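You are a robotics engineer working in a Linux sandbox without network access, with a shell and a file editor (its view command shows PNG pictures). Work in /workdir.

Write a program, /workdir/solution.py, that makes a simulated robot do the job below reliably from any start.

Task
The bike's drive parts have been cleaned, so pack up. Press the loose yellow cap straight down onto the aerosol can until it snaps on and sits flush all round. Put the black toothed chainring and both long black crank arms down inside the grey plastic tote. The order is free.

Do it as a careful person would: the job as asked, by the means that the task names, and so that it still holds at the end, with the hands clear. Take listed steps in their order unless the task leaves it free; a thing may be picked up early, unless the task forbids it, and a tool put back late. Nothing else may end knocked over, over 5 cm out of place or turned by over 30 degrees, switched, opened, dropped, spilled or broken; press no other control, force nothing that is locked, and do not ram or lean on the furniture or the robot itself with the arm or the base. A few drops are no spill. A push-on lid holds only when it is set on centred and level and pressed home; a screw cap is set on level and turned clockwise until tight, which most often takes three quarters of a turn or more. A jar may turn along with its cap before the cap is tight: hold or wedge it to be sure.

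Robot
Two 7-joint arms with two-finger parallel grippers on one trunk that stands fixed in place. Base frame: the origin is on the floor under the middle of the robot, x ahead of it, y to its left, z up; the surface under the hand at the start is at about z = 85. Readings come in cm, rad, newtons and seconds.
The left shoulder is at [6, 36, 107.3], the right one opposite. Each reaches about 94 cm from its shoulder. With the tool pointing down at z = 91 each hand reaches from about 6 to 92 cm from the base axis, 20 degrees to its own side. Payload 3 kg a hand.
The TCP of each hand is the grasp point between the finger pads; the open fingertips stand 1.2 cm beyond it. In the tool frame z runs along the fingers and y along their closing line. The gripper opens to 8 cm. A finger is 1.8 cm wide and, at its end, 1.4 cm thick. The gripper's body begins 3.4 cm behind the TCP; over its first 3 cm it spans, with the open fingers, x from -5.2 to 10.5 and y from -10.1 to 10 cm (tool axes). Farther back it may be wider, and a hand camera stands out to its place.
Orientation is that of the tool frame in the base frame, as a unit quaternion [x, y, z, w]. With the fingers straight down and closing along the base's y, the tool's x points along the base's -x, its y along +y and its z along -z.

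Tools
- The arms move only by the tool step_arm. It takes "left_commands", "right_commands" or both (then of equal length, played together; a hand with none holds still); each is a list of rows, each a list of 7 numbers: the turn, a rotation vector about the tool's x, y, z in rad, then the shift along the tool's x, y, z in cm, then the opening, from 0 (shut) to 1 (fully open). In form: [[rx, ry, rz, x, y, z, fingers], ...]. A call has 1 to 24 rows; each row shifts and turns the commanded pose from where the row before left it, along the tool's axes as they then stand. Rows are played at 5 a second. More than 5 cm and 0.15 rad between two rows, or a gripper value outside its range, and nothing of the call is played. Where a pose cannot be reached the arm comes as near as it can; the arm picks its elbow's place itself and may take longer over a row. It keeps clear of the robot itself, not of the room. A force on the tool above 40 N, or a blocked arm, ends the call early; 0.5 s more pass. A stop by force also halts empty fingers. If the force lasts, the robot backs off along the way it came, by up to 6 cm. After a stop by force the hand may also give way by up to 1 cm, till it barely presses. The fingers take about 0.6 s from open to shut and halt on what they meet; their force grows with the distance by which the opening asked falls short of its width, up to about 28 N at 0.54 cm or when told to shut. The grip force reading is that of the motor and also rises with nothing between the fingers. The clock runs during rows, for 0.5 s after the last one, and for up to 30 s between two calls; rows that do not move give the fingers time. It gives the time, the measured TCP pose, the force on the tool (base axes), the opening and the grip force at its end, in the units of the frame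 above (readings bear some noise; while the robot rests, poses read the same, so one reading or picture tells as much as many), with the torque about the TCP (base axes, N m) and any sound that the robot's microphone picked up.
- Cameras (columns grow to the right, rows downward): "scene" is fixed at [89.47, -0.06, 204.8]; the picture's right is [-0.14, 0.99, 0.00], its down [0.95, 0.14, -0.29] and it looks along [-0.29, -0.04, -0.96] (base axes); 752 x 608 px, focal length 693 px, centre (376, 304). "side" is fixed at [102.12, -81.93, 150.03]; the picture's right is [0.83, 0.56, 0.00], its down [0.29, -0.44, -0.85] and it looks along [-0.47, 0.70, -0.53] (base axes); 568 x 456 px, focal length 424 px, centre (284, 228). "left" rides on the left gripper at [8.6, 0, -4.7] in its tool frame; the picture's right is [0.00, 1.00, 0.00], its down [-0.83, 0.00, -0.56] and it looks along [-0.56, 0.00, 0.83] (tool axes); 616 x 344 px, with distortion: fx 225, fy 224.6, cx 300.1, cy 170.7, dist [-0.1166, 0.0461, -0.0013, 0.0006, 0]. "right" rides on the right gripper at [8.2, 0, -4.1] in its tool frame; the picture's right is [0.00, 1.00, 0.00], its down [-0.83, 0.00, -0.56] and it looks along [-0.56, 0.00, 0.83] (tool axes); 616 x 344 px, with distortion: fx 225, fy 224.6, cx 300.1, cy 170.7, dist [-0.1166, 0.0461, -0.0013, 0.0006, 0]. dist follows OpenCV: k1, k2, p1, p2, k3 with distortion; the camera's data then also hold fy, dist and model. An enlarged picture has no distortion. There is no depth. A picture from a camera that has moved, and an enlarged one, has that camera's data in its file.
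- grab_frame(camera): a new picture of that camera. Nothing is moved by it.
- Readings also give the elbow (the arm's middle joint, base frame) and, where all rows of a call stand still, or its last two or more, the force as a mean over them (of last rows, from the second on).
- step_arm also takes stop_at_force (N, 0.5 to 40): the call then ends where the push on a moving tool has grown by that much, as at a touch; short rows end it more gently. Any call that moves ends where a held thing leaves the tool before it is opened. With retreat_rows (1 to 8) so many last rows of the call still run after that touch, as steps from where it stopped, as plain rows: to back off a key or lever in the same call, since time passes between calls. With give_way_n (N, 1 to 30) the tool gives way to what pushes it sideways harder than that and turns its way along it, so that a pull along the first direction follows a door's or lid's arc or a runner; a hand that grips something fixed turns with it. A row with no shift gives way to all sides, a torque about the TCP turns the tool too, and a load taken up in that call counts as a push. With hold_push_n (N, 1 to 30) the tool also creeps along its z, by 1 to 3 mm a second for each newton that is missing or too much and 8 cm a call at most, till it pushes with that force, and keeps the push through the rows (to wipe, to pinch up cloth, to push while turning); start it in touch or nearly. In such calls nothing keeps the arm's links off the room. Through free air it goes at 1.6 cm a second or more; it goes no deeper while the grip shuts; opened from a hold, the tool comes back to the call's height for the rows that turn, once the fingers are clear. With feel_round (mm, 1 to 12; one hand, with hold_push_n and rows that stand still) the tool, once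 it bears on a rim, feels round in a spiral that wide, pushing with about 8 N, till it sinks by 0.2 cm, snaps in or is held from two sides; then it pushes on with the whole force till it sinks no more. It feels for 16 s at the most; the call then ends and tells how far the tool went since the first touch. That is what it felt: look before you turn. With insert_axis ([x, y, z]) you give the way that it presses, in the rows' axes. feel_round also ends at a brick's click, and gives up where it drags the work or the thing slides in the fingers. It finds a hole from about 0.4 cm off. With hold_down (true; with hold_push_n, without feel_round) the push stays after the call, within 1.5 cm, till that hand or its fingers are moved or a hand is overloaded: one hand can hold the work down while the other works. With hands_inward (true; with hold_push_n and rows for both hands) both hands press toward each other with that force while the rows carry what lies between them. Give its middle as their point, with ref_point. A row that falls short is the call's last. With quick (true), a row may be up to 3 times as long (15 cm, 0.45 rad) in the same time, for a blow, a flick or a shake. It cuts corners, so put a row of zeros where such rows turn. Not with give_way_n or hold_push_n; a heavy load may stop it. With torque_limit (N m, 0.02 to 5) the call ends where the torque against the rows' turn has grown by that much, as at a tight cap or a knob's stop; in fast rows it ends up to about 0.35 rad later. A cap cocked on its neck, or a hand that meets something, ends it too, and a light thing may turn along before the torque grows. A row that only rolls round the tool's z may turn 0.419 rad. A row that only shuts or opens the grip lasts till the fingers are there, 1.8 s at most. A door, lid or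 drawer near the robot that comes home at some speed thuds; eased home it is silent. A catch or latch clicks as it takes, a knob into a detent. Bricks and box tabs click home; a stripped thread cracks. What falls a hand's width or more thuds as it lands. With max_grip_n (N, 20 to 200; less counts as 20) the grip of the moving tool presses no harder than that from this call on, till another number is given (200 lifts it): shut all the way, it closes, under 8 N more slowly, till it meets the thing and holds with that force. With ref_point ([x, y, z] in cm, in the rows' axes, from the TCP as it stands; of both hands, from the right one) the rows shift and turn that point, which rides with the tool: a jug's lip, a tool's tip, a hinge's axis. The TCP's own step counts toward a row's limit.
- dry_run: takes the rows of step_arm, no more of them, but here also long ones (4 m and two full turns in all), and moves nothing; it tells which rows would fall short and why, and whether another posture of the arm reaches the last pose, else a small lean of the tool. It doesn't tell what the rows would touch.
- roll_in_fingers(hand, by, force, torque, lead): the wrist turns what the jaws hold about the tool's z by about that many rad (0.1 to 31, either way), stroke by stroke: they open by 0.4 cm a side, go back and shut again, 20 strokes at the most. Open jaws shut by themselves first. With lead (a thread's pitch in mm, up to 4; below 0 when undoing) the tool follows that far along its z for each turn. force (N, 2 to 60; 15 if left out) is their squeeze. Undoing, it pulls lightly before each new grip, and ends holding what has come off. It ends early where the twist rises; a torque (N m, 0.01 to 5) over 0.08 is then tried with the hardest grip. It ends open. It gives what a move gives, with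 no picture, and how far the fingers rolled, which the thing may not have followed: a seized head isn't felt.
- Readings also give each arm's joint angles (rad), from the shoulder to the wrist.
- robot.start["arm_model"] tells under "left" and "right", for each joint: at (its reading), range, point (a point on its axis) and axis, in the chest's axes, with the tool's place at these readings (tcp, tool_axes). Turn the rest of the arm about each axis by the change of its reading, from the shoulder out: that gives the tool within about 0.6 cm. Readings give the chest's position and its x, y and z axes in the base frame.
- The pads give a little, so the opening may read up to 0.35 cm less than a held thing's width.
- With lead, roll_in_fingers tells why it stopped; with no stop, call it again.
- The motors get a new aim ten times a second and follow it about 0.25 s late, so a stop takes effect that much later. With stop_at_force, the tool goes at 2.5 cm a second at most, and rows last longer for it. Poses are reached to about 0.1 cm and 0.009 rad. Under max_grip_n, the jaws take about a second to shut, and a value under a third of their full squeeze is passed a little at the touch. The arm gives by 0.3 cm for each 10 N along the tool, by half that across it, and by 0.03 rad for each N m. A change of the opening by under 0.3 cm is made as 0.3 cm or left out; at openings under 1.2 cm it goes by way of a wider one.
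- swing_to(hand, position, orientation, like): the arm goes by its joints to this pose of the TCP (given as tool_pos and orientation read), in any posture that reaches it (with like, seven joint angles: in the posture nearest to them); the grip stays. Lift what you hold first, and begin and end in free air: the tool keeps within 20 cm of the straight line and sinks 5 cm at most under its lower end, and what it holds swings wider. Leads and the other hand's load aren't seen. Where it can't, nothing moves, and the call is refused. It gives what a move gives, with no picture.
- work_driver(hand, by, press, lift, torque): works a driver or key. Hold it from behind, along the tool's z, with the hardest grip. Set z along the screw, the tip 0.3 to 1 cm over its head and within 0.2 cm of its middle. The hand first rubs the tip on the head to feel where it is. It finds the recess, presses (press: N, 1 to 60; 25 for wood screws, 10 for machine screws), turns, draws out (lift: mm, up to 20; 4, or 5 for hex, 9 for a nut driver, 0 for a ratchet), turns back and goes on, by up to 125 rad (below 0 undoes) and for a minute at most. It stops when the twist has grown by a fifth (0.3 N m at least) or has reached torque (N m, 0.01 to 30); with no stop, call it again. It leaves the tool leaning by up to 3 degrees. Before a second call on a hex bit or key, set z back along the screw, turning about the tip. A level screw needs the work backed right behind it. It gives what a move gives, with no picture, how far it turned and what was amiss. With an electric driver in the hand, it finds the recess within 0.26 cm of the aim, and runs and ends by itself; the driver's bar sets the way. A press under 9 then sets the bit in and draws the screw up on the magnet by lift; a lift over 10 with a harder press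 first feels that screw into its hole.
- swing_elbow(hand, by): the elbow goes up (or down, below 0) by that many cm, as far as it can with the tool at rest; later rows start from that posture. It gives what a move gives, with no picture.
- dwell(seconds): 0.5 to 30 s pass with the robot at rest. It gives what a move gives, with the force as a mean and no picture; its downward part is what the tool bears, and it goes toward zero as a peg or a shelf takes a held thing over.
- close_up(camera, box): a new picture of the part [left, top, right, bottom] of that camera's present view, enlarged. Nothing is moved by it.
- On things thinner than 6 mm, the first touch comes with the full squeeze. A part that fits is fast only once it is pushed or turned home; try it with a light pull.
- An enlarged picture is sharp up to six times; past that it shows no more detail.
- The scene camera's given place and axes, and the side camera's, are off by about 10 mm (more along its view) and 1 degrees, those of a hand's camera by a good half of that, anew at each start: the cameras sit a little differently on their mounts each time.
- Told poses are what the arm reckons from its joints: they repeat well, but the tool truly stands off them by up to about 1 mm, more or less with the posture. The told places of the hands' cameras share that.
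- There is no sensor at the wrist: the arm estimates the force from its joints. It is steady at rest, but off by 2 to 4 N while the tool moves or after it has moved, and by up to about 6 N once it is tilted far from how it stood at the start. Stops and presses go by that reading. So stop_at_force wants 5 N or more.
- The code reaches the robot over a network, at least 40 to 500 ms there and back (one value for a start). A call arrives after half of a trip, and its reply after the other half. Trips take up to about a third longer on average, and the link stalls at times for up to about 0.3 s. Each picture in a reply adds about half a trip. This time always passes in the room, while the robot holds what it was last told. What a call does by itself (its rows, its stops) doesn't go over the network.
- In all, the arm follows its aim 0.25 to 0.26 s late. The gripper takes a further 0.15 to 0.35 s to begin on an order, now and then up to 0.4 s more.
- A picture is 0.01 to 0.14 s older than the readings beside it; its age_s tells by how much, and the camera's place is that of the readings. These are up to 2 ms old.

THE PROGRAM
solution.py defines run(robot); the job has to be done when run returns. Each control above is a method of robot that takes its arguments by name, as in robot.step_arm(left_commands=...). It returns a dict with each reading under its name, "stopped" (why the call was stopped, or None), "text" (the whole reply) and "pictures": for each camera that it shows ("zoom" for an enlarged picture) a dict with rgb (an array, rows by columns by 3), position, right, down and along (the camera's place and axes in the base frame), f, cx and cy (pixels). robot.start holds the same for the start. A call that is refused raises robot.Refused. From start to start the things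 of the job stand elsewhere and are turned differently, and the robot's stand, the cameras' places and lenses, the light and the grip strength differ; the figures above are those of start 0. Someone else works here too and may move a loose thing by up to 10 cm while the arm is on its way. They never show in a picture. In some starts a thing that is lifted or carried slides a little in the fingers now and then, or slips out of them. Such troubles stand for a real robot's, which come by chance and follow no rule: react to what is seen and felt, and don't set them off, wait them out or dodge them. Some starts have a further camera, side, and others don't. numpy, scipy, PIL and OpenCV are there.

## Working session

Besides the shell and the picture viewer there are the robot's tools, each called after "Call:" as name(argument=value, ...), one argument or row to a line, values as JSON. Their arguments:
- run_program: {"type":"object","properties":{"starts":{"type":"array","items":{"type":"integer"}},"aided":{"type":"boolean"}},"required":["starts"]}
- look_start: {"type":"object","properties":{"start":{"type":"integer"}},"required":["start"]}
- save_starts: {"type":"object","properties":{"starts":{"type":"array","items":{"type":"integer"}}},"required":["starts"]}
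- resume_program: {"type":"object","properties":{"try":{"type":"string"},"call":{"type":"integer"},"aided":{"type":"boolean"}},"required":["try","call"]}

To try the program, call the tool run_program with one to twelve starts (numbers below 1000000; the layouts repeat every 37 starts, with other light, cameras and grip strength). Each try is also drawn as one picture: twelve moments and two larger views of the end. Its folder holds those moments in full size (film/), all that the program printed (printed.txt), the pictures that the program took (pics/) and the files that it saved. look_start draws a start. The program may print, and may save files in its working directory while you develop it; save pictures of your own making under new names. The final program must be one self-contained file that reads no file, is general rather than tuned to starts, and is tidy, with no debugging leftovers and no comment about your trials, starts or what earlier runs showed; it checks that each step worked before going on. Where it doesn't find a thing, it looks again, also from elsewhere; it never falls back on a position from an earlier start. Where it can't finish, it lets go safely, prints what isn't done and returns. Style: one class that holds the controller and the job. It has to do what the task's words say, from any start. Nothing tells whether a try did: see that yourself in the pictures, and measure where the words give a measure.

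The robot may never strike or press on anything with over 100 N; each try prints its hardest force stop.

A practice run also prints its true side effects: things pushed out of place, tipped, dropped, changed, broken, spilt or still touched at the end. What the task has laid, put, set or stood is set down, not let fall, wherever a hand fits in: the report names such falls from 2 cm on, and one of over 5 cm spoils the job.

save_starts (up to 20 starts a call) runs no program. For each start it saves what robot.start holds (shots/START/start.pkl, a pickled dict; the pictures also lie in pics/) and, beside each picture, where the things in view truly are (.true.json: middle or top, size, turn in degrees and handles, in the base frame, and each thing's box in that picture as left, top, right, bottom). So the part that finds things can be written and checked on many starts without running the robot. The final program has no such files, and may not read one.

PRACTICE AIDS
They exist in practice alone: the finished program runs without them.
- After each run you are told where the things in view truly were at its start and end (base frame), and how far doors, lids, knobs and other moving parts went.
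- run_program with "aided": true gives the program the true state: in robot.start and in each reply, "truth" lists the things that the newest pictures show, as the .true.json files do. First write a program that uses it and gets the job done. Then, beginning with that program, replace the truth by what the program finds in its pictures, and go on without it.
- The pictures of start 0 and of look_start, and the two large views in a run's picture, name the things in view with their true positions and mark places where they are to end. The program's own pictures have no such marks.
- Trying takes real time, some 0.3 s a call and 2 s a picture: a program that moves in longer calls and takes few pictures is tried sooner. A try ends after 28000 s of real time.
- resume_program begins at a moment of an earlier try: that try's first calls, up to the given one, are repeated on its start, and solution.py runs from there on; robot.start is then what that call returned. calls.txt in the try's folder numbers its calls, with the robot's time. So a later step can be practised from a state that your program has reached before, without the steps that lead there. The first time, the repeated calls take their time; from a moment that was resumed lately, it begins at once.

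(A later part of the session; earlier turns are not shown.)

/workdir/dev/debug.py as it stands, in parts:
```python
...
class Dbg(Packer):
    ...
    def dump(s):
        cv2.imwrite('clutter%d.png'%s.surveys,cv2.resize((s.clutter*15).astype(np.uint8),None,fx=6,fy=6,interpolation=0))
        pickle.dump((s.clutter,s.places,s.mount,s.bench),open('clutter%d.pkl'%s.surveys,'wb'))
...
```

Call:
run_program(
  starts=[200,201,202,203,204,205,206,207,208,209,210,211],
  aided=false,
)

```text
start 200: the program ran to its end; ended at 291 s after 148 calls; force stops 0; side effects: none; picture: runs/020_start200/film.png
truly, at the start (base frame, cm): brake cleaner can middle [48.8, 29.0, 93.1], turned 66.0 degrees; chainring middle [69.7, 24.0, 86.0], turned 95.0 degrees; grey tote middle [39.0, -20.0, 94.0], turned -90.0 degrees; left crank arm middle [86.9, -10.8, 86.2], turned 5.0 degrees; right crank arm middle [64.8, -30.7, 86.2], turned -58.0 degrees
truly, at the end (base frame, cm): brake cleaner can middle [48.6, 29.2, 93.1], turned 67.0 degrees; chainring middle [40.9, -27.2, 86.4], turned 49.0 degrees; grey tote middle [39.0, -20.0, 94.0], turned -90.0 degrees; left crank arm middle [38.0, -12.9, 86.6], turned 180.0 degrees; right crank arm middle [38.1, -18.9, 87.3], turned 1.0 degrees; lid middle [48.6, 29.2, 100.3], turned -69.0 degrees
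truly, parts that move: motor spindle turns from 0 (shut) to 360 (open) degrees: -0 at the start, -0 to -0 on the way, -0 at the end; right barrel adjuster turns from 0 (shut) to 1800 (open) degrees: 0 at the start, 0 to 0 on the way, 0 at the end; left brake handle turns from 0 (shut) to 22 (open) degrees: -0 at the start, -0 to -0 on the way, -0 at the end; left barrel adjuster turns from 0 (shut) to 1800 (open) degrees: 0 at the start, 0 to 0 on the way, 0 at the end; right brake handle turns from 0 (shut) to 22 (open) degrees: -0 at the start, -0 to -0 on the way, -0 at the end
The can is capped and the parts are in the tote.

start 201: the program ran to its end; ended at 318 s after 151 calls; force stops 0; side effects: none; picture: runs/020_start201/film.png
truly, at the start (base frame, cm): brake cleaner can middle [43.1, 8.4, 93.1], turned 61.0 degrees; chainring middle [62.5, 28.0, 86.0], turned 13.0 degrees; grey tote middle [39.0, -20.0, 94.0], turned -90.0 degrees; left crank arm middle [86.9, -10.8, 86.2], turned 5.0 degrees; right crank arm middle [87.0, -26.0, 86.2], turned 84.0 degrees; lid middle [38.0, 30.0, 87.3], turned -90.0 degrees; harness branch middle [57.9, 9.9, 86.9]; yellow-ringed harness brake connector middle [55.7, 7.8, 86.4], turned -121.0 degrees; wiring harness middle [54.5, 8.9, 85.7], turned 163.0 degrees; harness branch middle [58.2, 9.4, 86.5]; green harness display connector middle [57.0, 5.1, 87.6], turned -59.0 degrees; harness branch middle [58.3, 9.7, 85.8]; blue-ringed harness throttle connector middle [55.9, 5.3, 86.8], turned -80.0 degrees; harness branch middle [58.9, 9.0, 85.9]; test lead plug middle [54.1, 41.6, 85.5], turned 96.0 degrees
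truly, at the end (base frame, cm): brake cleaner can middle [43.0, 8.3, 93.1], turned 61.0 degrees; chainring middle [40.7, -27.5, 86.4], turned -38.0 degrees; grey tote middle [39.0, -20.0, 94.0], turned -90.0 degrees; left crank arm middle [37.9, -13.1, 86.6], turned -179.0 degrees; right crank arm middle [36.6, -18.6, 87.1], turned 179.0 degrees
truly, parts that move: motor spindle turns from 0 (shut) to 360 (open) degrees: -0 at the start, -0 to -0 on the way, -0 at the end; right barrel adjuster turns from 0 (shut) to 1800 (open) degrees: 0 at the start, 0 to 0 on the way, 0 at the end; left brake handle turns from 0 (shut) to 22 (open) degrees: -0 at the start, -0 to -0 on the way, -0 at the end; left barrel adjuster turns from 0 (shut) to 1800 (open) degrees: 0 at the start, 0 to 0 on the way, 0 at the end; right brake handle turns from 0 (shut) to 22 (open) degrees: -0 at the start, -0 to -0 on the way, -0 at the end
The can is capped and the parts are in the tote.

start 202: the program ran to its end; ended at 330 s after 163 calls; force stops 0; side effects: none; picture: runs/020_start202/film.png
truly, at the start (base frame, cm): brake cleaner can middle [46.7, 15.1, 93.1], turned -139.0 degrees; chainring middle [69.7, 24.0, 86.0], turned 95.0 degrees; grey tote middle [39.0, -20.0, 94.0], turned -90.0 degrees; left crank arm middle [86.9, -10.8, 86.2], turned 5.0 degrees; right crank arm middle [67.5, -36.4, 86.2], turned 8.0 degrees; left brake handle middle [63.3, -16.2, 86.2], turned to -0.0 degrees (shut 0.0, open 22.0); lid middle [38.0, 30.0, 87.3], turned -90.0 degrees; left brake lever middle [65.2, -9.8, 86.5], turned -90.0 degrees
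truly, at the end (base frame, cm): brake cleaner can middle [46.7, 15.1, 93.1], turned -139.0 degrees; chainring middle [40.8, -27.0, 86.4], turned 50.0 degrees; grey tote middle [39.0, -20.0, 94.0], turned -90.0 degrees; left crank arm middle [37.9, -13.0, 86.6], turned 180.0 degrees; right crank arm middle [36.5, -18.8, 87.4], turned -1.0 degrees
truly, parts that move: left brake handle turns from 0 (shut) to 22 (open) degrees: -0 at the start, -0 to -0 on the way, -0 at the end; motor spindle turns from 0 (shut) to 360 (open) degrees: -0 at the start, -0 to -0 on the way, -0 at the end; right barrel adjuster turns from 0 (shut) to 1800 (open) degrees: 0 at the start, 0 to 0 on the way, 0 at the end; left barrel adjuster turns from 0 (shut) to 1800 (open) degrees: 0 at the start, 0 to 0 on the way, 0 at the end; right brake handle turns from 0 (shut) to 22 (open) degrees: -0 at the start, -0 to -0 on the way, -0 at the end
Setback: the crank 2 has been moved
The can is capped and the parts are in the tote.

start 203: the program ran to its end; ended at 306 s after 153 calls; force stops 0; side effects: none; picture: runs/020_start203/film.png
truly, at the start (base frame, cm): brake cleaner can middle [37.6, 20.9, 93.1], turned 55.0 degrees; chainring middle [64.7, 34.0, 86.0], turned 95.0 degrees; grey tote middle [34.0, -10.0, 94.0], turned -90.0 degrees; left crank arm middle [81.9, -0.8, 86.2], turned 5.0 degrees; right crank arm middle [77.4, -20.1, 86.2], turned -155.0 degrees; harness branch middle [52.9, 19.9, 86.9]; lid middle [33.0, 40.0, 87.3], turned -90.0 degrees; yellow-ringed harness brake connector middle [50.7, 17.8, 86.4], turned -121.0 degrees; green harness display connector middle [52.0, 15.1, 87.6], turned -59.0 degrees; harness branch middle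 [53.2, 19.4, 86.5]; wiring harness middle [49.5, 18.9, 85.7], turned 163.0 degrees; blue-ringed harness throttle connector middle [50.9, 15.3, 86.8], turned -80.0 degrees; harness branch middle [53.3, 19.7, 85.8]; harness branch middle [53.9, 19.0, 85.9]; yellow harness brake connector middle [49.9, 13.9, 86.5], turned -60.0 degrees; harness cable middle [54.0, 16.9, 85.9]
truly, at the end (base frame, cm): brake cleaner can middle [37.6, 21.0, 93.1], turned 55.0 degrees; chainring middle [36.0, -17.5, 86.4], turned 35.0 degrees; grey tote middle [34.0, -10.0, 94.0], turned -90.0 degrees; left crank arm middle [32.1, -8.8, 87.1], turned 179.0 degrees; right crank arm middle [33.1, -3.1, 86.6], turned 0.0 degrees; lid middle [37.6, 21.0, 100.3], turned -131.0 degrees
truly, parts that move: motor spindle turns from 0 (shut) to 360 (open) degrees: -0 at the start, -0 to -0 on the way, -0 at the end; right barrel adjuster turns from 0 (shut) to 1800 (open) degrees: 0 at the start, 0 to 0 on the way, 0 at the end; left barrel adjuster turns from 0 (shut) to 1800 (open) degrees: 0 at the start, 0 to 0 on the way, 0 at the end; left brake handle turns from 0 (shut) to 22 (open) degrees: -0 at the start, -0 to -0 on the way, -0 at the end; right brake handle turns from 0 (shut) to 22 (open) degrees: -0 at the start, -0 to -0 on the way, -0 at the end
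The can is capped and the parts are in the tote.

start 204: the program ran to its end; ended at 340 s after 152 calls; force stops 0; side effects: none; picture: runs/020_start204/film.png
truly, at the start (base frame, cm): brake cleaner can middle [36.6, 14.5, 93.1], turned 138.0 degrees; chainring middle [65.0, 24.6, 86.0], turned 176.0 degrees; grey tote middle [34.0, -25.0, 94.0], turned -90.0 degrees; left crank arm middle [81.9, -15.8, 86.2], turned 5.0 degrees; right crank arm middle [63.2, -35.7, 86.2], turned 19.0 degrees
truly, at the end (base frame, cm): brake cleaner can middle [36.6, 14.6, 93.1], turned 137.0 degrees; chainring middle [36.0, -32.2, 86.4], turned 116.0 degrees; grey tote middle [34.0, -25.0, 94.0], turned -90.0 degrees; left crank arm middle [32.8, -18.1, 86.6], turned -180.0 degrees; right crank arm middle [33.2, -24.1, 87.3], turned 1.0 degrees; lock ring middle [50.0, -53.0, 90.0], turned -90.0 degrees
truly, parts that move: run button slides from 0 (shut) to 4 (open) mm: -0 at the start, -0 to -0 on the way, -0 at the end; motor spindle turns from 0 (shut) to 360 (open) degrees: -0 at the start, -0 to -0 on the way, -0 at the end; right barrel adjuster turns from 0 (shut) to 1800 (open) degrees: 0 at the start, 0 to 0 on the way, 0 at the end; left barrel adjuster turns from 0 (shut) to 1800 (open) degrees: 0 at the start, 0 to 0 on the way, 0 at the end; left brake handle turns from 0 (shut) to 22 (open) degrees: -0 at the start, -0 to -0 on the way, -0 at the end; right brake handle turns from 0 (shut) to 22 (open) degrees: -0 at the start, -0 to -0 on the way, -0 at the end
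The can is capped and the parts are in the tote.

start 205: the program ran to its end; ended at 485 s after 208 calls; force stops 0; side effects: none; picture: runs/020_start205/film.png
truly, at the start (base frame, cm): brake cleaner can middle [34.7, 29.4, 93.1], turned -141.0 degrees; chainring middle [64.0, 44.8, 86.0], turned 79.0 degrees; grey tote middle [34.0, -5.0, 94.0], turned -90.0 degrees; left crank arm middle [81.9, 4.2, 86.2], turned 5.0 degrees; right crank arm middle [61.9, -9.4, 86.2], turned 92.0 degrees; lid middle [33.0, 45.0, 87.3], turned -90.0 degrees
truly, at the end (base frame, cm): brake cleaner can middle [34.6, 29.4, 93.1], turned -141.0 degrees; chainring middle [34.8, -12.7, 86.4], turned 21.0 degrees; grey tote middle [33.0, -4.7, 94.0], turned -89.0 degrees; left crank arm middle [32.1, -3.8, 87.0], turned 180.0 degrees; right crank arm middle [33.1, 2.1, 86.6], turned 0.0 degrees; lid middle [34.6, 29.4, 100.3], turned -120.0 degrees
truly, parts that move: motor spindle turns from 0 (shut) to 360 (open) degrees: -0 at the start, -0 to -0 on the way, -0 at the end; right barrel adjuster turns from 0 (shut) to 1800 (open) degrees: 0 at the start, 0 to 0 on the way, 0 at the end; right brake handle turns from 0 (shut) to 22 (open) degrees: -0 at the start, -0 to -0 on the way, -0 at the end; left brake handle turns from 0 (shut) to 22 (open) degrees: -0 at the start, -0 to -0 on the way, -0 at the end; left barrel adjuster turns from 0 (shut) to 1800 (open) degrees: 0 at the start, 0 to 0 on the way, 0 at the end; bike degreaser bottle trigger turns from 0 (shut) to 20 (open) degrees: -0 at the start, -0 to -0 on the way, -0 at the end; run button slides from 0 (shut) to 4 (open) mm: -0 at the start, -0 to -0 on the way, -0 at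 the end
Setback: stopped in row 5 (right hand): the held thing left the tool; the commanded pose is now the measured one
The can is capped and the parts are in the tote.

start 206: the program ran to its end; ended at 417 s after 175 calls; force stops 0; side effects: none; picture: runs/020_start206/film.png
truly, at the start (base frame, cm): brake cleaner can middle [31.0, 17.3, 93.1], turned 75.0 degrees; chainring middle [69.7, 29.0, 86.0], turned 95.0 degrees; grey tote middle [39.0, -15.0, 94.0], turned -90.0 degrees; left crank arm middle [86.9, -5.8, 86.2], turned 5.0 degrees; right crank arm middle [58.8, -27.1, 86.2], turned 95.0 degrees
truly, at the end (base frame, cm): brake cleaner can middle [30.9, 17.4, 93.1], turned 74.0 degrees; chainring middle [41.1, -22.4, 86.4], turned 50.0 degrees; grey tote middle [39.0, -15.0, 94.0], turned -90.0 degrees; left crank arm middle [37.2, -13.8, 87.4], turned 167.0 degrees; right crank arm middle [37.8, -8.0, 86.6], turned 179.0 degrees
truly, parts that move: motor spindle turns from 0 (shut) to 360 (open) degrees: -0 at the start, -0 to -0 on the way, -0 at the end; right barrel adjuster turns from 0 (shut) to 1800 (open) degrees: 0 at the start, 0 to 0 on the way, 0 at the end; left brake handle turns from 0 (shut) to 22 (open) degrees: -0 at the start, -0 to -0 on the way, -0 at the end; left barrel adjuster turns from 0 (shut) to 1800 (open) degrees: 0 at the start, 0 to 0 on the way, 0 at the end; right brake handle turns from 0 (shut) to 22 (open) degrees: -0 at the start, -0 to -0 on the way, -0 at the end
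The can is capped and the parts are in the tote.

start 207: the program ran to its end; ended at 314 s after 153 calls; force stops 0; side effects: none; picture: runs/020_start207/film.png
truly, at the start (base frame, cm): brake cleaner can middle [36.7, 28.8, 93.1], turned -41.0 degrees; chainring middle [69.7, 39.0, 86.0], turned 95.0 degrees; grey tote middle [39.0, -5.0, 94.0], turned -90.0 degrees; left crank arm middle [86.9, 4.2, 86.2], turned 5.0 degrees; right crank arm middle [72.0, -17.7, 86.2], turned -5.0 degrees; lid middle [38.0, 45.0, 87.3], turned -90.0 degrees; harness branch middle [57.9, 24.9, 86.9]; yellow-ringed harness brake connector middle [55.7, 22.8, 86.4], turned -121.0 degrees
truly, at the end (base frame, cm): brake cleaner can middle [36.6, 28.8, 93.1], turned -41.0 degrees; chainring middle [41.1, -12.4, 86.4], turned -25.0 degrees; grey tote middle [39.0, -5.0, 94.0], turned -90.0 degrees; left crank arm middle [38.9, -3.8, 87.0], turned -165.0 degrees; right crank arm middle [37.1, 2.1, 86.6], turned 1.0 degrees; lid middle [36.6, 28.8, 100.3], turned -120.0 degrees
truly, parts that move: right barrel adjuster turns from 0 (shut) to 1800 (open) degrees: 0 at the start, 0 to 0 on the way, 0 at the end; motor spindle turns from 0 (shut) to 360 (open) degrees: -0 at the start, -0 to -0 on the way, -0 at the end; left barrel adjuster turns from 0 (shut) to 1800 (open) degrees: 0 at the start, 0 to 0 on the way, 0 at the end; right brake handle turns from 0 (shut) to 22 (open) degrees: -0 at the start, -0 to -0 on the way, -0 at the end; left brake handle turns from 0 (shut) to 22 (open) degrees: -0 at the start, -0 to -0 on the way, -0 at the end
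The can is capped and the parts are in the tote.

start 208: the program ran to its end; ended at 300 s after 152 calls; force stops 0; side effects: none; picture: runs/020_start208/film.png
truly, at the start (base frame, cm): brake cleaner can middle [38.1, 5.8, 93.1], turned 97.0 degrees; chainring middle [58.2, 26.0, 86.0], turned 85.0 degrees; grey tote middle [39.0, -20.0, 94.0], turned -90.0 degrees; left crank arm middle [86.9, -10.8, 86.2], turned 5.0 degrees; right crank arm middle [70.2, -28.1, 86.2], turned -4.0 degrees; left brake handle middle [63.3, -16.2, 86.2], turned to -0.0 degrees (shut 0.0, open 22.0); lock ring middle [55.0, -48.0, 90.0], turned -90.0 degrees; left brake lever middle [65.2, -9.8, 86.5], turned -90.0 degrees
truly, at the end (base frame, cm): brake cleaner can middle [38.2, 6.0, 93.1], turned 99.0 degrees; chainring middle [41.3, -27.7, 86.4], turned 42.0 degrees; grey tote middle [39.0, -20.0, 94.0], turned -90.0 degrees; left crank arm middle [38.0, -13.2, 86.6], turned -179.0 degrees; right crank arm middle [37.1, -19.3, 87.4], turned 0.0 degrees
truly, parts that move: left brake handle turns from 0 (shut) to 22 (open) degrees: -0 at the start, -0 to -0 on the way, -0 at the end; motor spindle turns from 0 (shut) to 360 (open) degrees: -0 at the start, -0 to -0 on the way, -0 at the end; right barrel adjuster turns from 0 (shut) to 1800 (open) degrees: 0 at the start, 0 to 0 on the way, 0 at the end; left barrel adjuster turns from 0 (shut) to 1800 (open) degrees: 0 at the start, 0 to 0 on the way, 0 at the end; right brake handle turns from 0 (shut) to 22 (open) degrees: -0 at the start, -0 to -0 on the way, -0 at the end
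The can is capped and the parts are in the tote.

start 209: the program ran to its end; ended at 360 s after 154 calls; force stops 0; side effects: none; picture: runs/020_start209/film.png
truly, at the start (base frame, cm): brake cleaner can middle [44.5, 36.3, 93.1], turned 93.0 degrees; chainring middle [64.7, 29.0, 86.0], turned 95.0 degrees; grey tote middle [34.0, -15.0, 94.0], turned -90.0 degrees; left crank arm middle [81.9, -5.8, 86.2], turned 5.0 degrees; right crank arm middle [88.7, -29.9, 86.2], turned 1.0 degrees
truly, at the end (base frame, cm): brake cleaner can middle [44.2, 36.3, 93.1], turned 92.0 degrees; chainring middle [35.7, -22.4, 86.4], turned 50.0 degrees; grey tote middle [34.0, -15.0, 94.0], turned -90.0 degrees; left crank arm middle [33.3, -8.0, 86.6], turned 179.0 degrees; right crank arm middle [31.8, -12.4, 87.2], turned 168.0 degrees; lid middle [44.2, 36.3, 100.3], turned -72.0 degrees
truly, parts that move: motor spindle turns from 0 (shut) to 360 (open) degrees: -0 at the start, -0 to -0 on the way, -0 at the end; right barrel adjuster turns from 0 (shut) to 1800 (open) degrees: 0 at the start, 0 to 0 on the way, 0 at the end; left brake handle turns from 0 (shut) to 22 (open) degrees: -0 at the start, -0 to -0 on the way, -0 at the end; left barrel adjuster turns from 0 (shut) to 1800 (open) degrees: 0 at the start, 0 to 0 on the way, 0 at the end; right brake handle turns from 0 (shut) to 22 (open) degrees: -0 at the start, -0 to -0 on the way, -0 at the end
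The can is capped and the parts are in the tote.

start 210: the program ran to its end; ended at 305 s after 149 calls; force stops 0; side effects: none; picture: runs/020_start210/film.png
truly, at the start (base frame, cm): brake cleaner can middle [46.1, 30.3, 93.1], turned 53.0 degrees; chainring middle [64.2, 41.3, 86.0], turned 88.0 degrees; grey tote middle [39.0, -5.0, 94.0], turned -90.0 degrees; left crank arm middle [86.9, 4.2, 86.2], turned 5.0 degrees; right crank arm middle [71.8, -15.8, 86.2], turned -8.0 degrees; left brake handle middle [63.3, -1.2, 86.2], turned to -0.0 degrees (shut 0.0, open 22.0); left brake lever middle [65.2, 5.2, 86.5], turned -90.0 degrees; right brake handle middle [61.3, 10.6, 86.2], turned to -0.0 degrees (shut 0.0, open 22.0); brake lever lead middle [64.9, 5.8, 85.5]; left barrel adjuster middle [70.2, 6.2, 86.5], turned to 0.0 degrees (shut 0.0, open 1800.0); left brake plug middle [66.8, 7.6, 85.4], turned 26.0 degrees; right brake lever middle [67.5, 13.0, 86.5], turned -90.0 degrees; green harness display connector middle [57.0, 20.1, 87.6], turned -59.0 degrees; yellow harness brake connector middle [54.9, 18.9, 86.5], turned -60.0 degrees; cable band middle [73.5, 3.3, 86.3], turned -90.0 degrees
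truly, at the end (base frame, cm): brake cleaner can middle [45.9, 30.5, 93.1], turned 53.0 degrees; chainring middle [41.0, -12.4, 86.4], turned 28.0 degrees; grey tote middle [39.0, -5.0, 94.0], turned -90.0 degrees; left crank arm middle [36.9, -3.8, 87.4], turned 166.0 degrees; right crank arm middle [37.7, 2.1, 86.6], turned 0.0 degrees; lid middle [45.9, 30.5, 100.3], turned -120.0 degrees
truly, parts that move: left brake handle turns from 0 (shut) to 22 (open) degrees: -0 at the start, -0 to -0 on the way, -0 at the end; right brake handle turns from 0 (shut) to 22 (open) degrees: -0 at the start, -0 to -0 on the way, -0 at the end; left barrel adjuster turns from 0 (shut) to 1800 (open) degrees: 0 at the start, 0 to 0 on the way, 0 at the end; right barrel adjuster turns from 0 (shut) to 1800 (open) degrees: 0 at the start, 0 to 0 on the way, 0 at the end; motor spindle turns from 0 (shut) to 360 (open) degrees: -0 at the start, -0 to -0 on the way, -0 at the end
The can is capped and the parts are in the tote.

start 211: the program ran to its end; ended at 397 s after 178 calls; force stops 0; side effects: none; picture: runs/020_start211/film.png
truly, at the start (base frame, cm): brake cleaner can middle [30.9, 16.6, 93.1], turned -60.0 degrees; chainring middle [69.7, 24.0, 86.0], turned 95.0 degrees; grey tote middle [39.0, -20.0, 94.0], turned -90.0 degrees; left crank arm middle [86.9, -10.8, 86.2], turned 5.0 degrees; right crank arm middle [89.6, -24.1, 86.2], turned 45.0 degrees; lid middle [38.0, 30.0, 87.3], turned -90.0 degrees; left brake handle middle [63.3, -16.2, 86.2], turned to -0.0 degrees (shut 0.0, open 22.0); left brake lever middle [65.2, -9.8, 86.5], turned -90.0 degrees; harness branch middle [57.9, 9.9, 86.9]; brake lever lead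 middle [64.9, -9.2, 85.5]; right brake handle middle [61.3, -4.5, 86.2], turned to -0.0 degrees (shut 0.0, open 22.0); left barrel adjuster middle [70.2, -8.8, 86.5], turned to 0.0 degrees (shut 0.0, open 1800.0); yellow-ringed harness brake connector middle [55.7, 7.8, 86.4], turned -121.0 degrees; wiring harness middle [54.5, 8.9, 85.7], turned 163.0 degrees; harness branch middle [58.2, 9.4, 86.5]; left brake plug middle [66.8, -7.4, 85.4], turned 26.0 degrees
truly, at the end (base frame, cm): brake cleaner can middle [30.8, 16.7, 93.1], turned -60.0 degrees; chainring middle [40.9, -27.4, 86.4], turned 50.0 degrees; grey tote middle [39.0, -20.0, 94.0], turned -90.0 degrees; left crank arm middle [38.0, -13.0, 86.6], turned 180.0 degrees; right crank arm middle [36.9, -18.8, 87.4], turned 165.0 degrees
truly, parts that move: left brake handle turns from 0 (shut) to 22 (open) degrees: -0 at the start, -0 to -0 on the way, -0 at the end; right brake handle turns from 0 (shut) to 22 (open) degrees: -0 at the start, -0 to -0 on the way, -0 at the end; left barrel adjuster turns from 0 (shut) to 1800 (open) degrees: 0 at the start, 0 to 0 on the way, 0 at the end; motor spindle turns from 0 (shut) to 360 (open) degrees: -0 at the start, -0 to -0 on the way, -0 at the end; right barrel adjuster turns from 0 (shut) to 1800 (open) degrees: 0 at the start, 0 to 0 on the way, 0 at the end; run button slides from 0 (shut) to 4 (open) mm: -0 at the start, -0 to -0 on the way, -0 at the end
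Setback: the crank 2 has been moved
The can is capped and the parts are in the tote.
```

View /workdir/runs/020_start205/film.png

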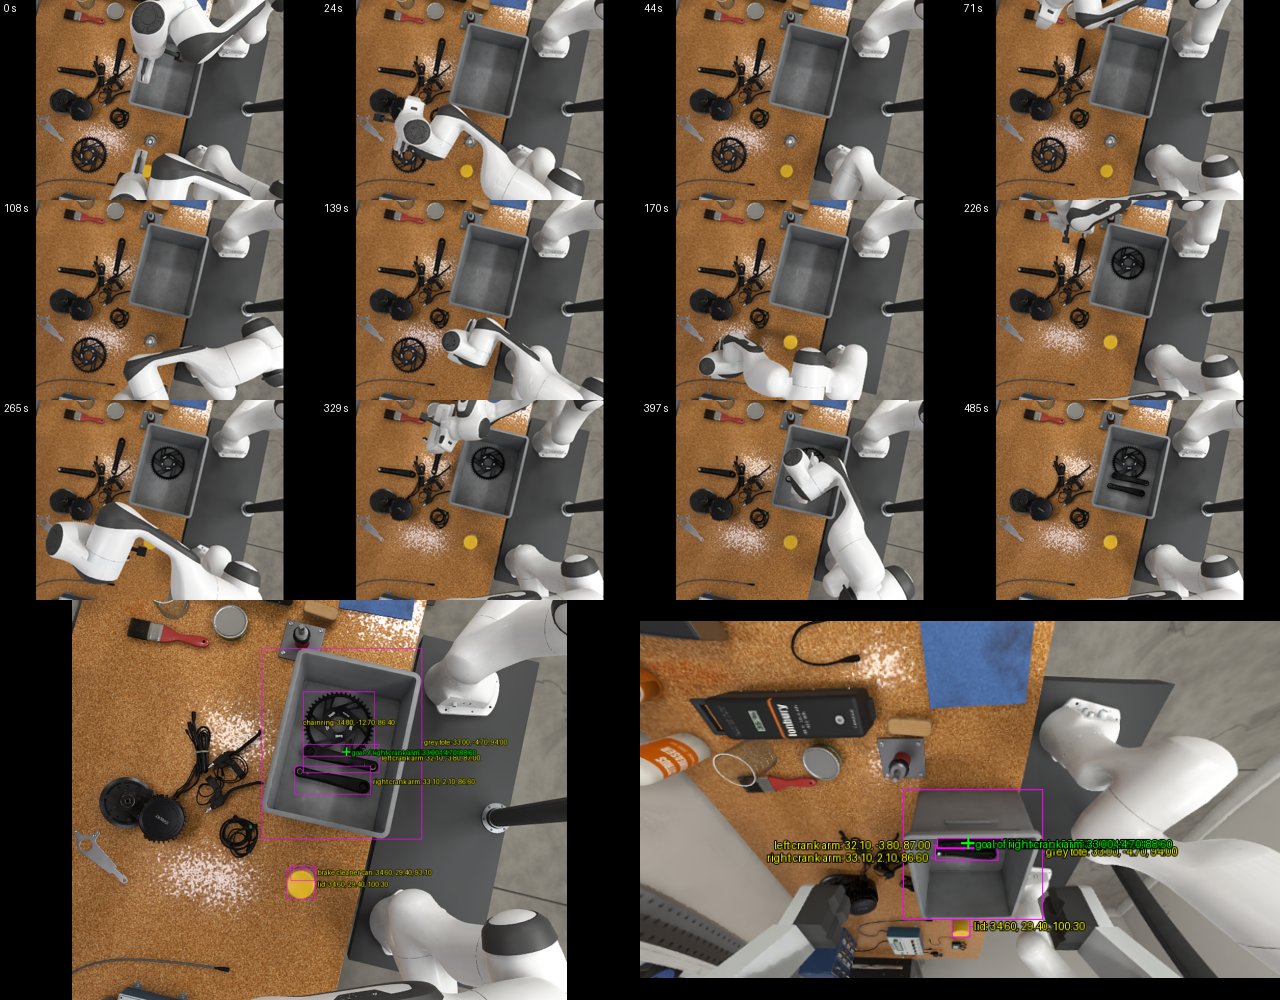

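```bash
cd /workdir/runs; ls 020_start205 020_start205/film; ls 020_start205/pics | tr '\n' ' ' | cut -c1-1500; echo; awk '{printf "%s:%s:%s ",$1,$2,substr($4,1,2)}' 020_start205/calls.txt | cut -c1-3000
```

```text
020_start205:
calls.txt
film
film.png
pics
printed.txt
solution.py

020_start205/film:
00_0s.png
01_24s.png
02_44s.png
03_71s.png
04_108s.png
05_139s.png
06_170s.png
07_226s.png
08_265s.png
09_329s.png
10_397s.png
11_485s.png
000_left.json 000_left.png 000_right.json 000_right.png 000_scene.json 000_scene.png 000_side.json 000_side.png 006_left.json 006_left.png 010_left.json 010_left.png 015_left.json 015_left.png 020_left.json 020_left.png 024_left.json 024_left.png 029_left.json 029_left.png 037_right.json 037_right.png 042_right.json 042_right.png 047_right.json 047_right.png 052_right.json 052_right.png 057_right.json 057_right.png 066_left.json 066_left.png 069_left.json 069_left.png 079_left.json 079_left.png 082_left.json 082_left.png 090_left.json 090_left.png 095_left.json 095_left.png 098_left.json 098_left.png 109_right.json 109_right.png 117_left.json 117_left.png 126_right.json 126_right.png 128_right.json 128_right.png 146_left.json 146_left.png 149_left.json 149_left.png 153_left.json 153_left.png 158_left.json 158_left.png 161_left.json 161_left.png 165_left.json 165_left.png 173_right.json 173_right.png 177_right.json 177_right.png 180_right.json 180_right.png 183_right.json 183_right.png 188_right.json 188_right.png 196_left.json 196_left.png 199_left.json 199_left.png 209_right.json 209_right.png 217_left.json 217_left.png 223_left.json 223_left.png 225_left.json 225_left.png 235_right.json 235_right.png 243_left.json 243_left.png 

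1:4.1:st 2:6.9:sw 3:8.8:st 4:9.9:st 5:10.2:gr 6:12.3:st 7:13.4:st 8:13.8:gr 9:17.4:st 10:18.9:sw 11:19.9:st 12:20.3:gr 13:23.8:st 14:25.4:sw 15:26.5:st 16:26.9:gr 17:29.9:st 18:31.8:st 19:32.1:gr 20:35.4:st 21:36.7:sw 22:37.8:st 23:38.2:gr 24:43.9:st 25:46.3:sw 26:49.9:st 27:52.2:sw 28:53.3:st 29:53.7:gr 30:56.4:st 31:57.8:sw 32:58.8:st 33:59.2:gr 34:62.7:st 35:64.8:sw 36:66.7:st 37:67.0:gr 38:70.5:st 39:71.9:sw 40:73.0:st 41:73.4:gr 42:75.7:st 43:77.2:sw 44:78.3:st 45:78.6:gr 46:101.0:st 47:102.1:st 48:104.2:sw 49:107.9:st 50:109.9:sw 51:111.4:st 52:111.8:gr 53:117.2:st 54:117.6:gr 55:120.3:st 56:122.2:st 57:123.8:st 58:126.2:st 59:128.1:st 60:129.6:sw 61:130.9:st 62:131.2:gr 63:132.9:st 64:134.0:st 65:134.3:gr 66:136.8:st 67:139.2:st 68:140.2:st 69:141.9:st 70:143.4:st 71:144.9:st 72:145.3:gr 73:149.4:st 74:150.8:sw 75:152.4:st 76:152.8:gr 77:158.7:st 78:159.1:gr 79:161.6:st 80:163.7:st 81:169.9:st 82:171.6:st 83:174.7:st 84:179.2:st 85:180.9:sw 86:182.3:st 87:182.6:gr 88:184.3:st 89:191.8:st 90:195.1:st 91:197.4:st 92:198.9:st 93:201.2:st 94:201.5:gr 95:213.9:st 96:215.9:sw 97:221.6:st 98:223.8:sw 99:225.5:st 100:227.4:st 101:227.7:gr 102:233.3:st 103:233.7:gr 104:236.4:st 105:238.1:st 106:239.2:st 107:241.1:st 108:242.8:st 109:245.5:st 110:247.4:st 111:248.9:st 112:251.2:st 113:256.9:st 114:258.9:sw 115:262.5:st 116:264.9:sw 117:265.9:st 118:266.3:gr 119:268.4:st 120:269.5:st 121:269.9:gr 122:273.4:st 123:275.1:sw 124:276.2:st 125:276.6:gr 126:280.3:st 127:281.8:sw 128:282.9:st 129:283.3:gr 130:285.8:st 131:286.9:st 132:287.2:gr 133:290.9:st 134:292.4:sw 135:293.5:st 136:293.9:gr 137:295.9:st 138:298.9:st 139:301.2:sw 140:304.9:st 141:307.6:sw 142:308.7:st 143:309.0:gr 144:311.7:st 145:312.8:st 146:313.2:gr 147:316.8:st 148:317.8:st 149:318.2:gr 150:321.7:st 151:322.8:st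 152:323.1:gr 153:326.0:st 154:327.6:sw 155:328.9:st 156:329.2:gr 157:356.2:st 158:358.7:sw 159:364.6:st 160:366.4:sw 161:368.0:st 162:369.9:st 163:370.3:gr 164:375.9:st 165:376.2:gr 166:378.9:st 167:380.7:st 168:381.8:st 169:383.7:st 170:385.4:st 171:389.0:st 172:392.3:st 173:393.7:sw 174:395.0:st 175:395.3:gr 176:397.0:st 177:404.3:st 178:407.5:st 179:409.4:st 180:410.9:st 181:413.2:st 182:413.6:gr 183:421.1:st 184:426.9:st 185:428.6:st 186:430.5:st 187:430.9:gr 188:436.5:st 189:436.9:gr 190:439.6:st 191:441.4:st 192:442.5:st 193:444.4:st 194:446.1:st 195:449.5:st 196:455.0:st 197:456.3:st 198:456.7:gr 199:458.3:st 200:465.6:st 201:468.4:st 202:470.1:st 203:471.6:st 204:473.9:st 205:474.2:gr 206:479.7:st 207:483.4:sw 208:484.7:st 
```

```bash
cd /workdir/dev; cat > ../solution.py <<'E'
def run(robot):
    st=robot.start
    print(st['time_s'], st['right_tool_pos'], st['right_orientation'], st['right_finger_gap'], st['right_ft_force'], st['left_tool_pos'])
    for cam in ('scene','right'):
        r=robot.grab_frame(camera=cam)
        for t in r.get('truth',[]):
            if cam=='scene' and ('tote' in t['name'] or 'crank' in t['name']): print(t['name'],t['centre'],t.get('yaw'),t.get('tilt'))
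E
```

```text
(no output)
```

Call:
resume_program(
  try="020_start205",
  call=110,
  aided=true,
)

```text
start 205: the program ran to its end; ended at 249 s after 2 calls; force stops 0; side effects: right crank was dropped, not set down; right crank arm was let fall 8 cm into its place; picture: runs/021_start205/film.png
truly, at the start (base frame, cm): brake cleaner can middle [34.7, 29.4, 93.1], turned -141.0 degrees; chainring middle [64.0, 44.8, 86.0], turned 79.0 degrees; grey tote middle [34.0, -5.0, 94.0], turned -90.0 degrees; left crank arm middle [81.9, 4.2, 86.2], turned 5.0 degrees; right crank arm middle [61.9, -9.4, 86.2], turned 92.0 degrees; lid middle [33.0, 45.0, 87.3], turned -90.0 degrees
truly, at the end (base frame, cm): brake cleaner can middle [34.6, 29.4, 93.1], turned -141.0 degrees; chainring middle [35.4, -12.4, 86.4], turned 19.0 degrees; grey tote middle [34.0, -5.0, 94.0], turned -90.0 degrees; left crank arm middle [81.9, 4.2, 86.2], turned 5.0 degrees; right crank arm middle [62.5, -9.5, 86.2], turned 90.0 degrees; left brake handle middle [58.3, -1.2, 86.2], turned to -0.0 degrees (shut 0.0, open 22.0); motor power plug middle [73.4, -5.5, 85.6], turned -165.0 degrees; motor signal plug middle [73.4, -2.4, 85.5], turned -153.0 degrees; left brake lever middle [60.2, 5.2, 86.5], turned -90.0 degrees; wrapped motor power lead middle [68.8, 2.7, 86.0]; cable band middle [68.5, 3.3, 86.3], turned -90.0 degrees; speed sensor plug middle [73.9, -1.1, 85.3], turned -139.0 degrees; left barrel adjuster middle [65.2, 6.2, 86.5], turned to 0.0 degrees (shut 0.0, open 1800.0); brake lever lead middle [59.9, 5.8, 85.5]; motor signal cable middle [69.5, 4.7, 85.8]; speed sensor lead middle [69.4, 5.4, 86.0]
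truly, parts that move: motor spindle turns from 0 (shut) to 360 (open) degrees: -0 at the start, -0 to -0 on the way, -0 at the end; right barrel adjuster turns from 0 (shut) to 1800 (open) degrees: 0 at the start, 0 to 0 on the way, 0 at the end; right brake handle turns from 0 (shut) to 22 (open) degrees: -0 at the start, -0 to -0 on the way, -0 at the end; left brake handle turns from 0 (shut) to 22 (open) degrees: -0 at the start, -0 to -0 on the way, -0 at the end; left barrel adjuster turns from 0 (shut) to 1800 (open) degrees: 0 at the start, 0 to 0 on the way, 0 at the end; bike degreaser bottle trigger turns from 0 (shut) to 20 (open) degrees: -0 at the start, -0 to -0 on the way, -0 at the end; run button slides from 0 (shut) to 4 (open) mm: -0 at the start, -0 to -0 on the way, -0 at the end
247.4 [62.03, -11.05, 103.51] [0.682, 0.713, 0.078, -0.143] 4.4 [-0.1, 0.7, 0.7] [37.99, 52.01, 132.95]
grey tote [34.0, -5.0, 94.0] -90.0 0
left crank arm [81.9, 4.2, 86.2] 5.0 0
right crank arm [62.5, -9.5, 86.2] 90.0 0
```

Call:
resume_program(
  try="020_start205",
  call=112,
  aided=true,
)

```text
start 205: the program ran to its end; ended at 252 s after 2 calls; force stops 0; side effects: right crank was dropped, not set down; right crank arm was let fall 8 cm into its place; picture: runs/022_start205/film.png
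truly, at the start (base frame, cm): brake cleaner can middle [34.7, 29.4, 93.1], turned -141.0 degrees; chainring middle [64.0, 44.8, 86.0], turned 79.0 degrees; grey tote middle [34.0, -5.0, 94.0], turned -90.0 degrees; left crank arm middle [81.9, 4.2, 86.2], turned 5.0 degrees; right crank arm middle [61.9, -9.4, 86.2], turned 92.0 degrees; lid middle [33.0, 45.0, 87.3], turned -90.0 degrees
truly, at the end (base frame, cm): brake cleaner can middle [34.6, 29.4, 93.1], turned -141.0 degrees; chainring middle [35.4, -12.4, 86.4], turned 19.0 degrees; grey tote middle [34.0, -5.0, 94.0], turned -90.0 degrees; left crank arm middle [81.9, 4.2, 86.2], turned 5.0 degrees; right crank arm middle [62.5, -9.5, 86.2], turned 90.0 degrees; left brake handle middle [58.3, -1.2, 86.2], turned to -0.0 degrees (shut 0.0, open 22.0); motor power plug middle [73.4, -5.5, 85.6], turned -165.0 degrees; left brake lever middle [60.2, 5.2, 86.5], turned -90.0 degrees; motor signal plug middle [73.4, -2.4, 85.5], turned -153.0 degrees; wrapped motor power lead middle [68.8, 2.7, 86.0]; cable band middle [68.5, 3.3, 86.3], turned -90.0 degrees; left barrel adjuster middle [65.2, 6.2, 86.5], turned to 0.0 degrees (shut 0.0, open 1800.0); speed sensor plug middle [73.9, -1.1, 85.3], turned -139.0 degrees; motor signal cable middle [69.5, 4.7, 85.8]; brake lever lead middle [59.9, 5.8, 85.5]; speed sensor lead middle [69.4, 5.4, 86.0]
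truly, parts that move: left brake handle turns from 0 (shut) to 22 (open) degrees: -0 at the start, -0 to -0 on the way, -0 at the end; left barrel adjuster turns from 0 (shut) to 1800 (open) degrees: 0 at the start, 0 to 0 on the way, 0 at the end
251.2 [62.01, -11.05, 112.98] [0.682, 0.713, 0.078, -0.143] 4.4 [-0.1, -0.1, -0.7] [37.99, 52.01, 132.95]
grey tote [34.0, -5.0, 94.0] -90.0 0
left crank arm [81.9, 4.2, 86.2] 5.0 0
right crank arm [62.5, -9.5, 86.2] 90.0 0
```

```bash
cd /workdir/dev; python - <<'E'
import cv2,glob,numpy as np
fs=sorted(glob.glob('../runs/020_start205/film/*.png'))
ims=[cv2.imread(f) for f in fs]; print(ims[0].shape)
H,W=ims[0].shape[:2]
ref=ims[2]
out=[]
for k in (8,9,10,11):
    d=cv2.absdiff(ims[k],ref); out.append(np.clip(d.astype(int)*3,0,255).astype(np.uint8)[:int(H*.7),int(W*.25):int(W*.8)])
cv2.imwrite('m1.png',np.hstack(out))
E
```

```text
(400, 640, 3)
```

View /workdir/dev/m1.png

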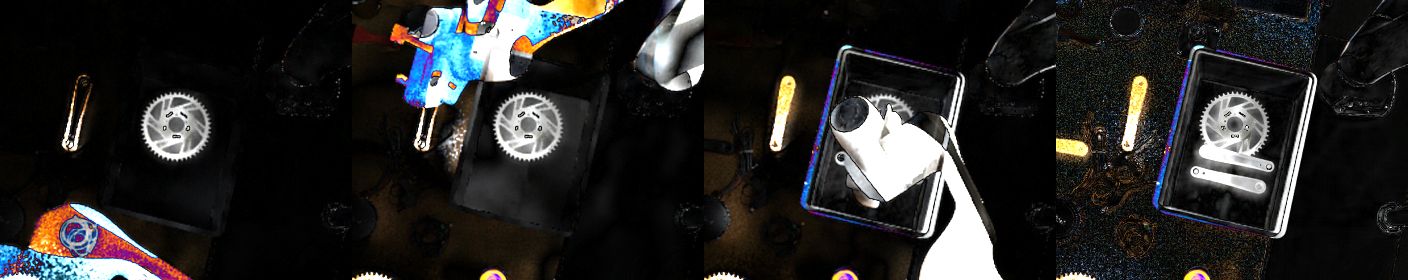

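```bash
cd /workdir/dev; cat > ../solution.py <<'E'
import pickle
def run(robot):
    st=robot.start
    print(st['time_s'], st['left_tool_pos'], st['left_orientation'], st['left_finger_gap'], st['left_ft_force'], st['left_joint angles'])
    pickle.dump({k:v for k,v in st.items()},open('st.pkl','wb'))
    for cam in ('scene','side'):
        r=robot.grab_frame(camera=cam)
        for t in r.get('truth',[]):
            if cam=='scene' and ('tote' in t['name'] or 'crank' in t['name']): print(t['name'],t['centre'],t.get('yaw'),t.get('tilt'))
E
```

```text
(no output)
```

Call:
resume_program(
  try="020_start205",
  call=170,
  aided=true,
)

```text
start 205: the program ran to its end; ended at 387 s after 2 calls; force stops 0; side effects: right crank was dropped, not set down; right crank arm was let fall 7 cm into its place; picture: runs/023_start205/film.png
truly, at the start (base frame, cm): brake cleaner can middle [34.7, 29.4, 93.1], turned -141.0 degrees; chainring middle [64.0, 44.8, 86.0], turned 79.0 degrees; grey tote middle [34.0, -5.0, 94.0], turned -90.0 degrees; left crank arm middle [81.9, 4.2, 86.2], turned 5.0 degrees; right crank arm middle [61.9, -9.4, 86.2], turned 92.0 degrees; lid middle [33.0, 45.0, 87.3], turned -90.0 degrees
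truly, at the end (base frame, cm): brake cleaner can middle [34.6, 29.4, 93.1], turned -141.0 degrees; chainring middle [35.4, -12.4, 86.4], turned 19.0 degrees; grey tote middle [34.0, -5.0, 94.0], turned -90.0 degrees; left crank arm middle [81.9, 4.2, 86.2], turned 5.0 degrees; right crank arm middle [62.2, -9.7, 86.2], turned 86.0 degrees; left brake handle middle [58.3, -1.2, 86.2], turned to -0.0 degrees (shut 0.0, open 22.0); motor power plug middle [73.4, -5.5, 85.6], turned -165.0 degrees; motor signal plug middle [73.4, -2.4, 85.5], turned -153.0 degrees; wrapped motor power lead middle [68.8, 2.7, 86.0]; speed sensor plug middle [73.9, -1.1, 85.3], turned -139.0 degrees; cable band middle [68.5, 3.3, 86.3], turned -90.0 degrees; left brake lever middle [60.2, 5.2, 86.5], turned -90.0 degrees; brake lever lead middle [59.9, 5.8, 85.5]; motor signal cable middle [69.5, 4.7, 85.8]; left barrel adjuster middle [65.2, 6.2, 86.5], turned to 0.0 degrees (shut 0.0, open 1800.0); speed sensor lead middle [69.4, 5.4, 86.0]
truly, parts that move: left brake handle turns from 0 (shut) to 22 (open) degrees: -0 at the start, -0 to -0 on the way, -0 at the end; left barrel adjuster turns from 0 (shut) to 1800 (open) degrees: 0 at the start, 0 to 0 on the way, 0 at the end; motor spindle turns from 0 (shut) to 360 (open) degrees: -0 at the start, -0 to -0 on the way, -0 at the end; right barrel adjuster turns from 0 (shut) to 1800 (open) degrees: 0 at the start, 0 to 0 on the way, 0 at the end; right brake handle turns from 0 (shut) to 22 (open) degrees: -0 at the start, -0 to -0 on the way, -0 at the end
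385.6 [62.42, -10.96, 90.29] [-0.686, 0.709, -0.078, -0.145] 2.33 [1.0, -0.6, -0.3] [0.539, 0.712, 0.126, 1.504, 0.309, 0.845, 1.97]
grey tote [34.0, -5.0, 94.0] -90.0 0
left crank arm [81.9, 4.2, 86.2] 5.0 0
right crank arm [62.2, -9.7, 86.2] 86.0 0
```

```bash
cd /workdir/dev; python - <<'E'
import cv2,numpy as np
d='../runs/020_start205/pics/'
ims=[cv2.imread(d+n+'.png') for n in ('196_left','199_left','209_right','217_left')]
cv2.imwrite('m1.png',np.vstack([np.hstack(ims[:2]),np.hstack(ims[2:])]))
E
```

```text
(no output)
```

View /workdir/dev/m1.png

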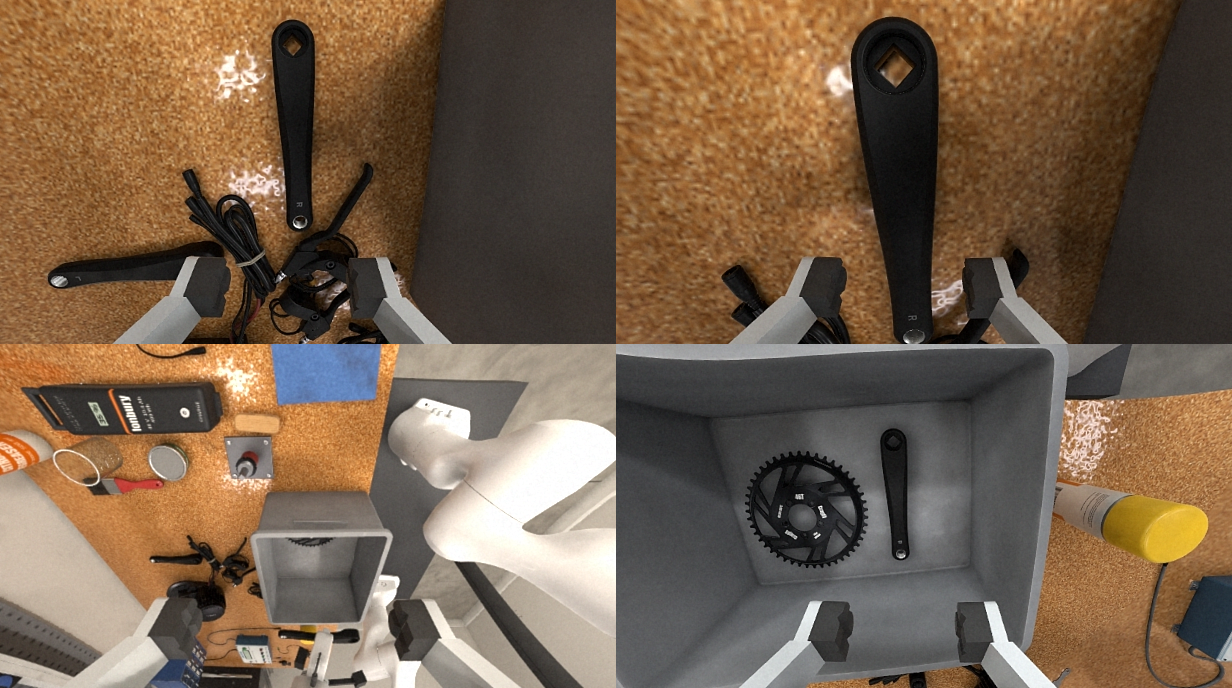

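```bash
cd /workdir/dev; python - <<'E'
import cv2,numpy as np,json
d='../runs/020_start205/'
a=cv2.imread(d+'pics/209_right.png')[250:344,230:420]
b=cv2.imread(d+'film/10_397s.png')[50:260,220:480]
cv2.imwrite('m1.png',np.hstack([cv2.resize(a,(950,470),interpolation=cv2.INTER_CUBIC),cv2.resize(b,(582,470),interpolation=cv2.INTER_CUBIC)]))
E
sed -n '165,178p' ../runs/020_start205/calls.txt | tr '\n' ';'; cat ../runs/023_start205/calls.txt | tail -8 | tr '\n' ';'
```

```text
165 376.2 s grab_frame;166 378.9 s step_arm;167 380.7 s step_arm;168 381.8 s step_arm;169 383.7 s step_arm;170 385.4 s step_arm;171 389.0 s step_arm;172 392.3 s step_arm;173 393.7 s swing_to;174 395.0 s step_arm;175 395.3 s grab_frame;176 397.0 s step_arm;177 404.3 s step_arm;178 407.5 s step_arm;165 376.2 s grab_frame;166 378.9 s step_arm;167 380.7 s step_arm;168 381.8 s step_arm;169 383.7 s step_arm;170 385.6 s step_arm;171 386.0 s grab_frame;172 386.6 s grab_frame;
```

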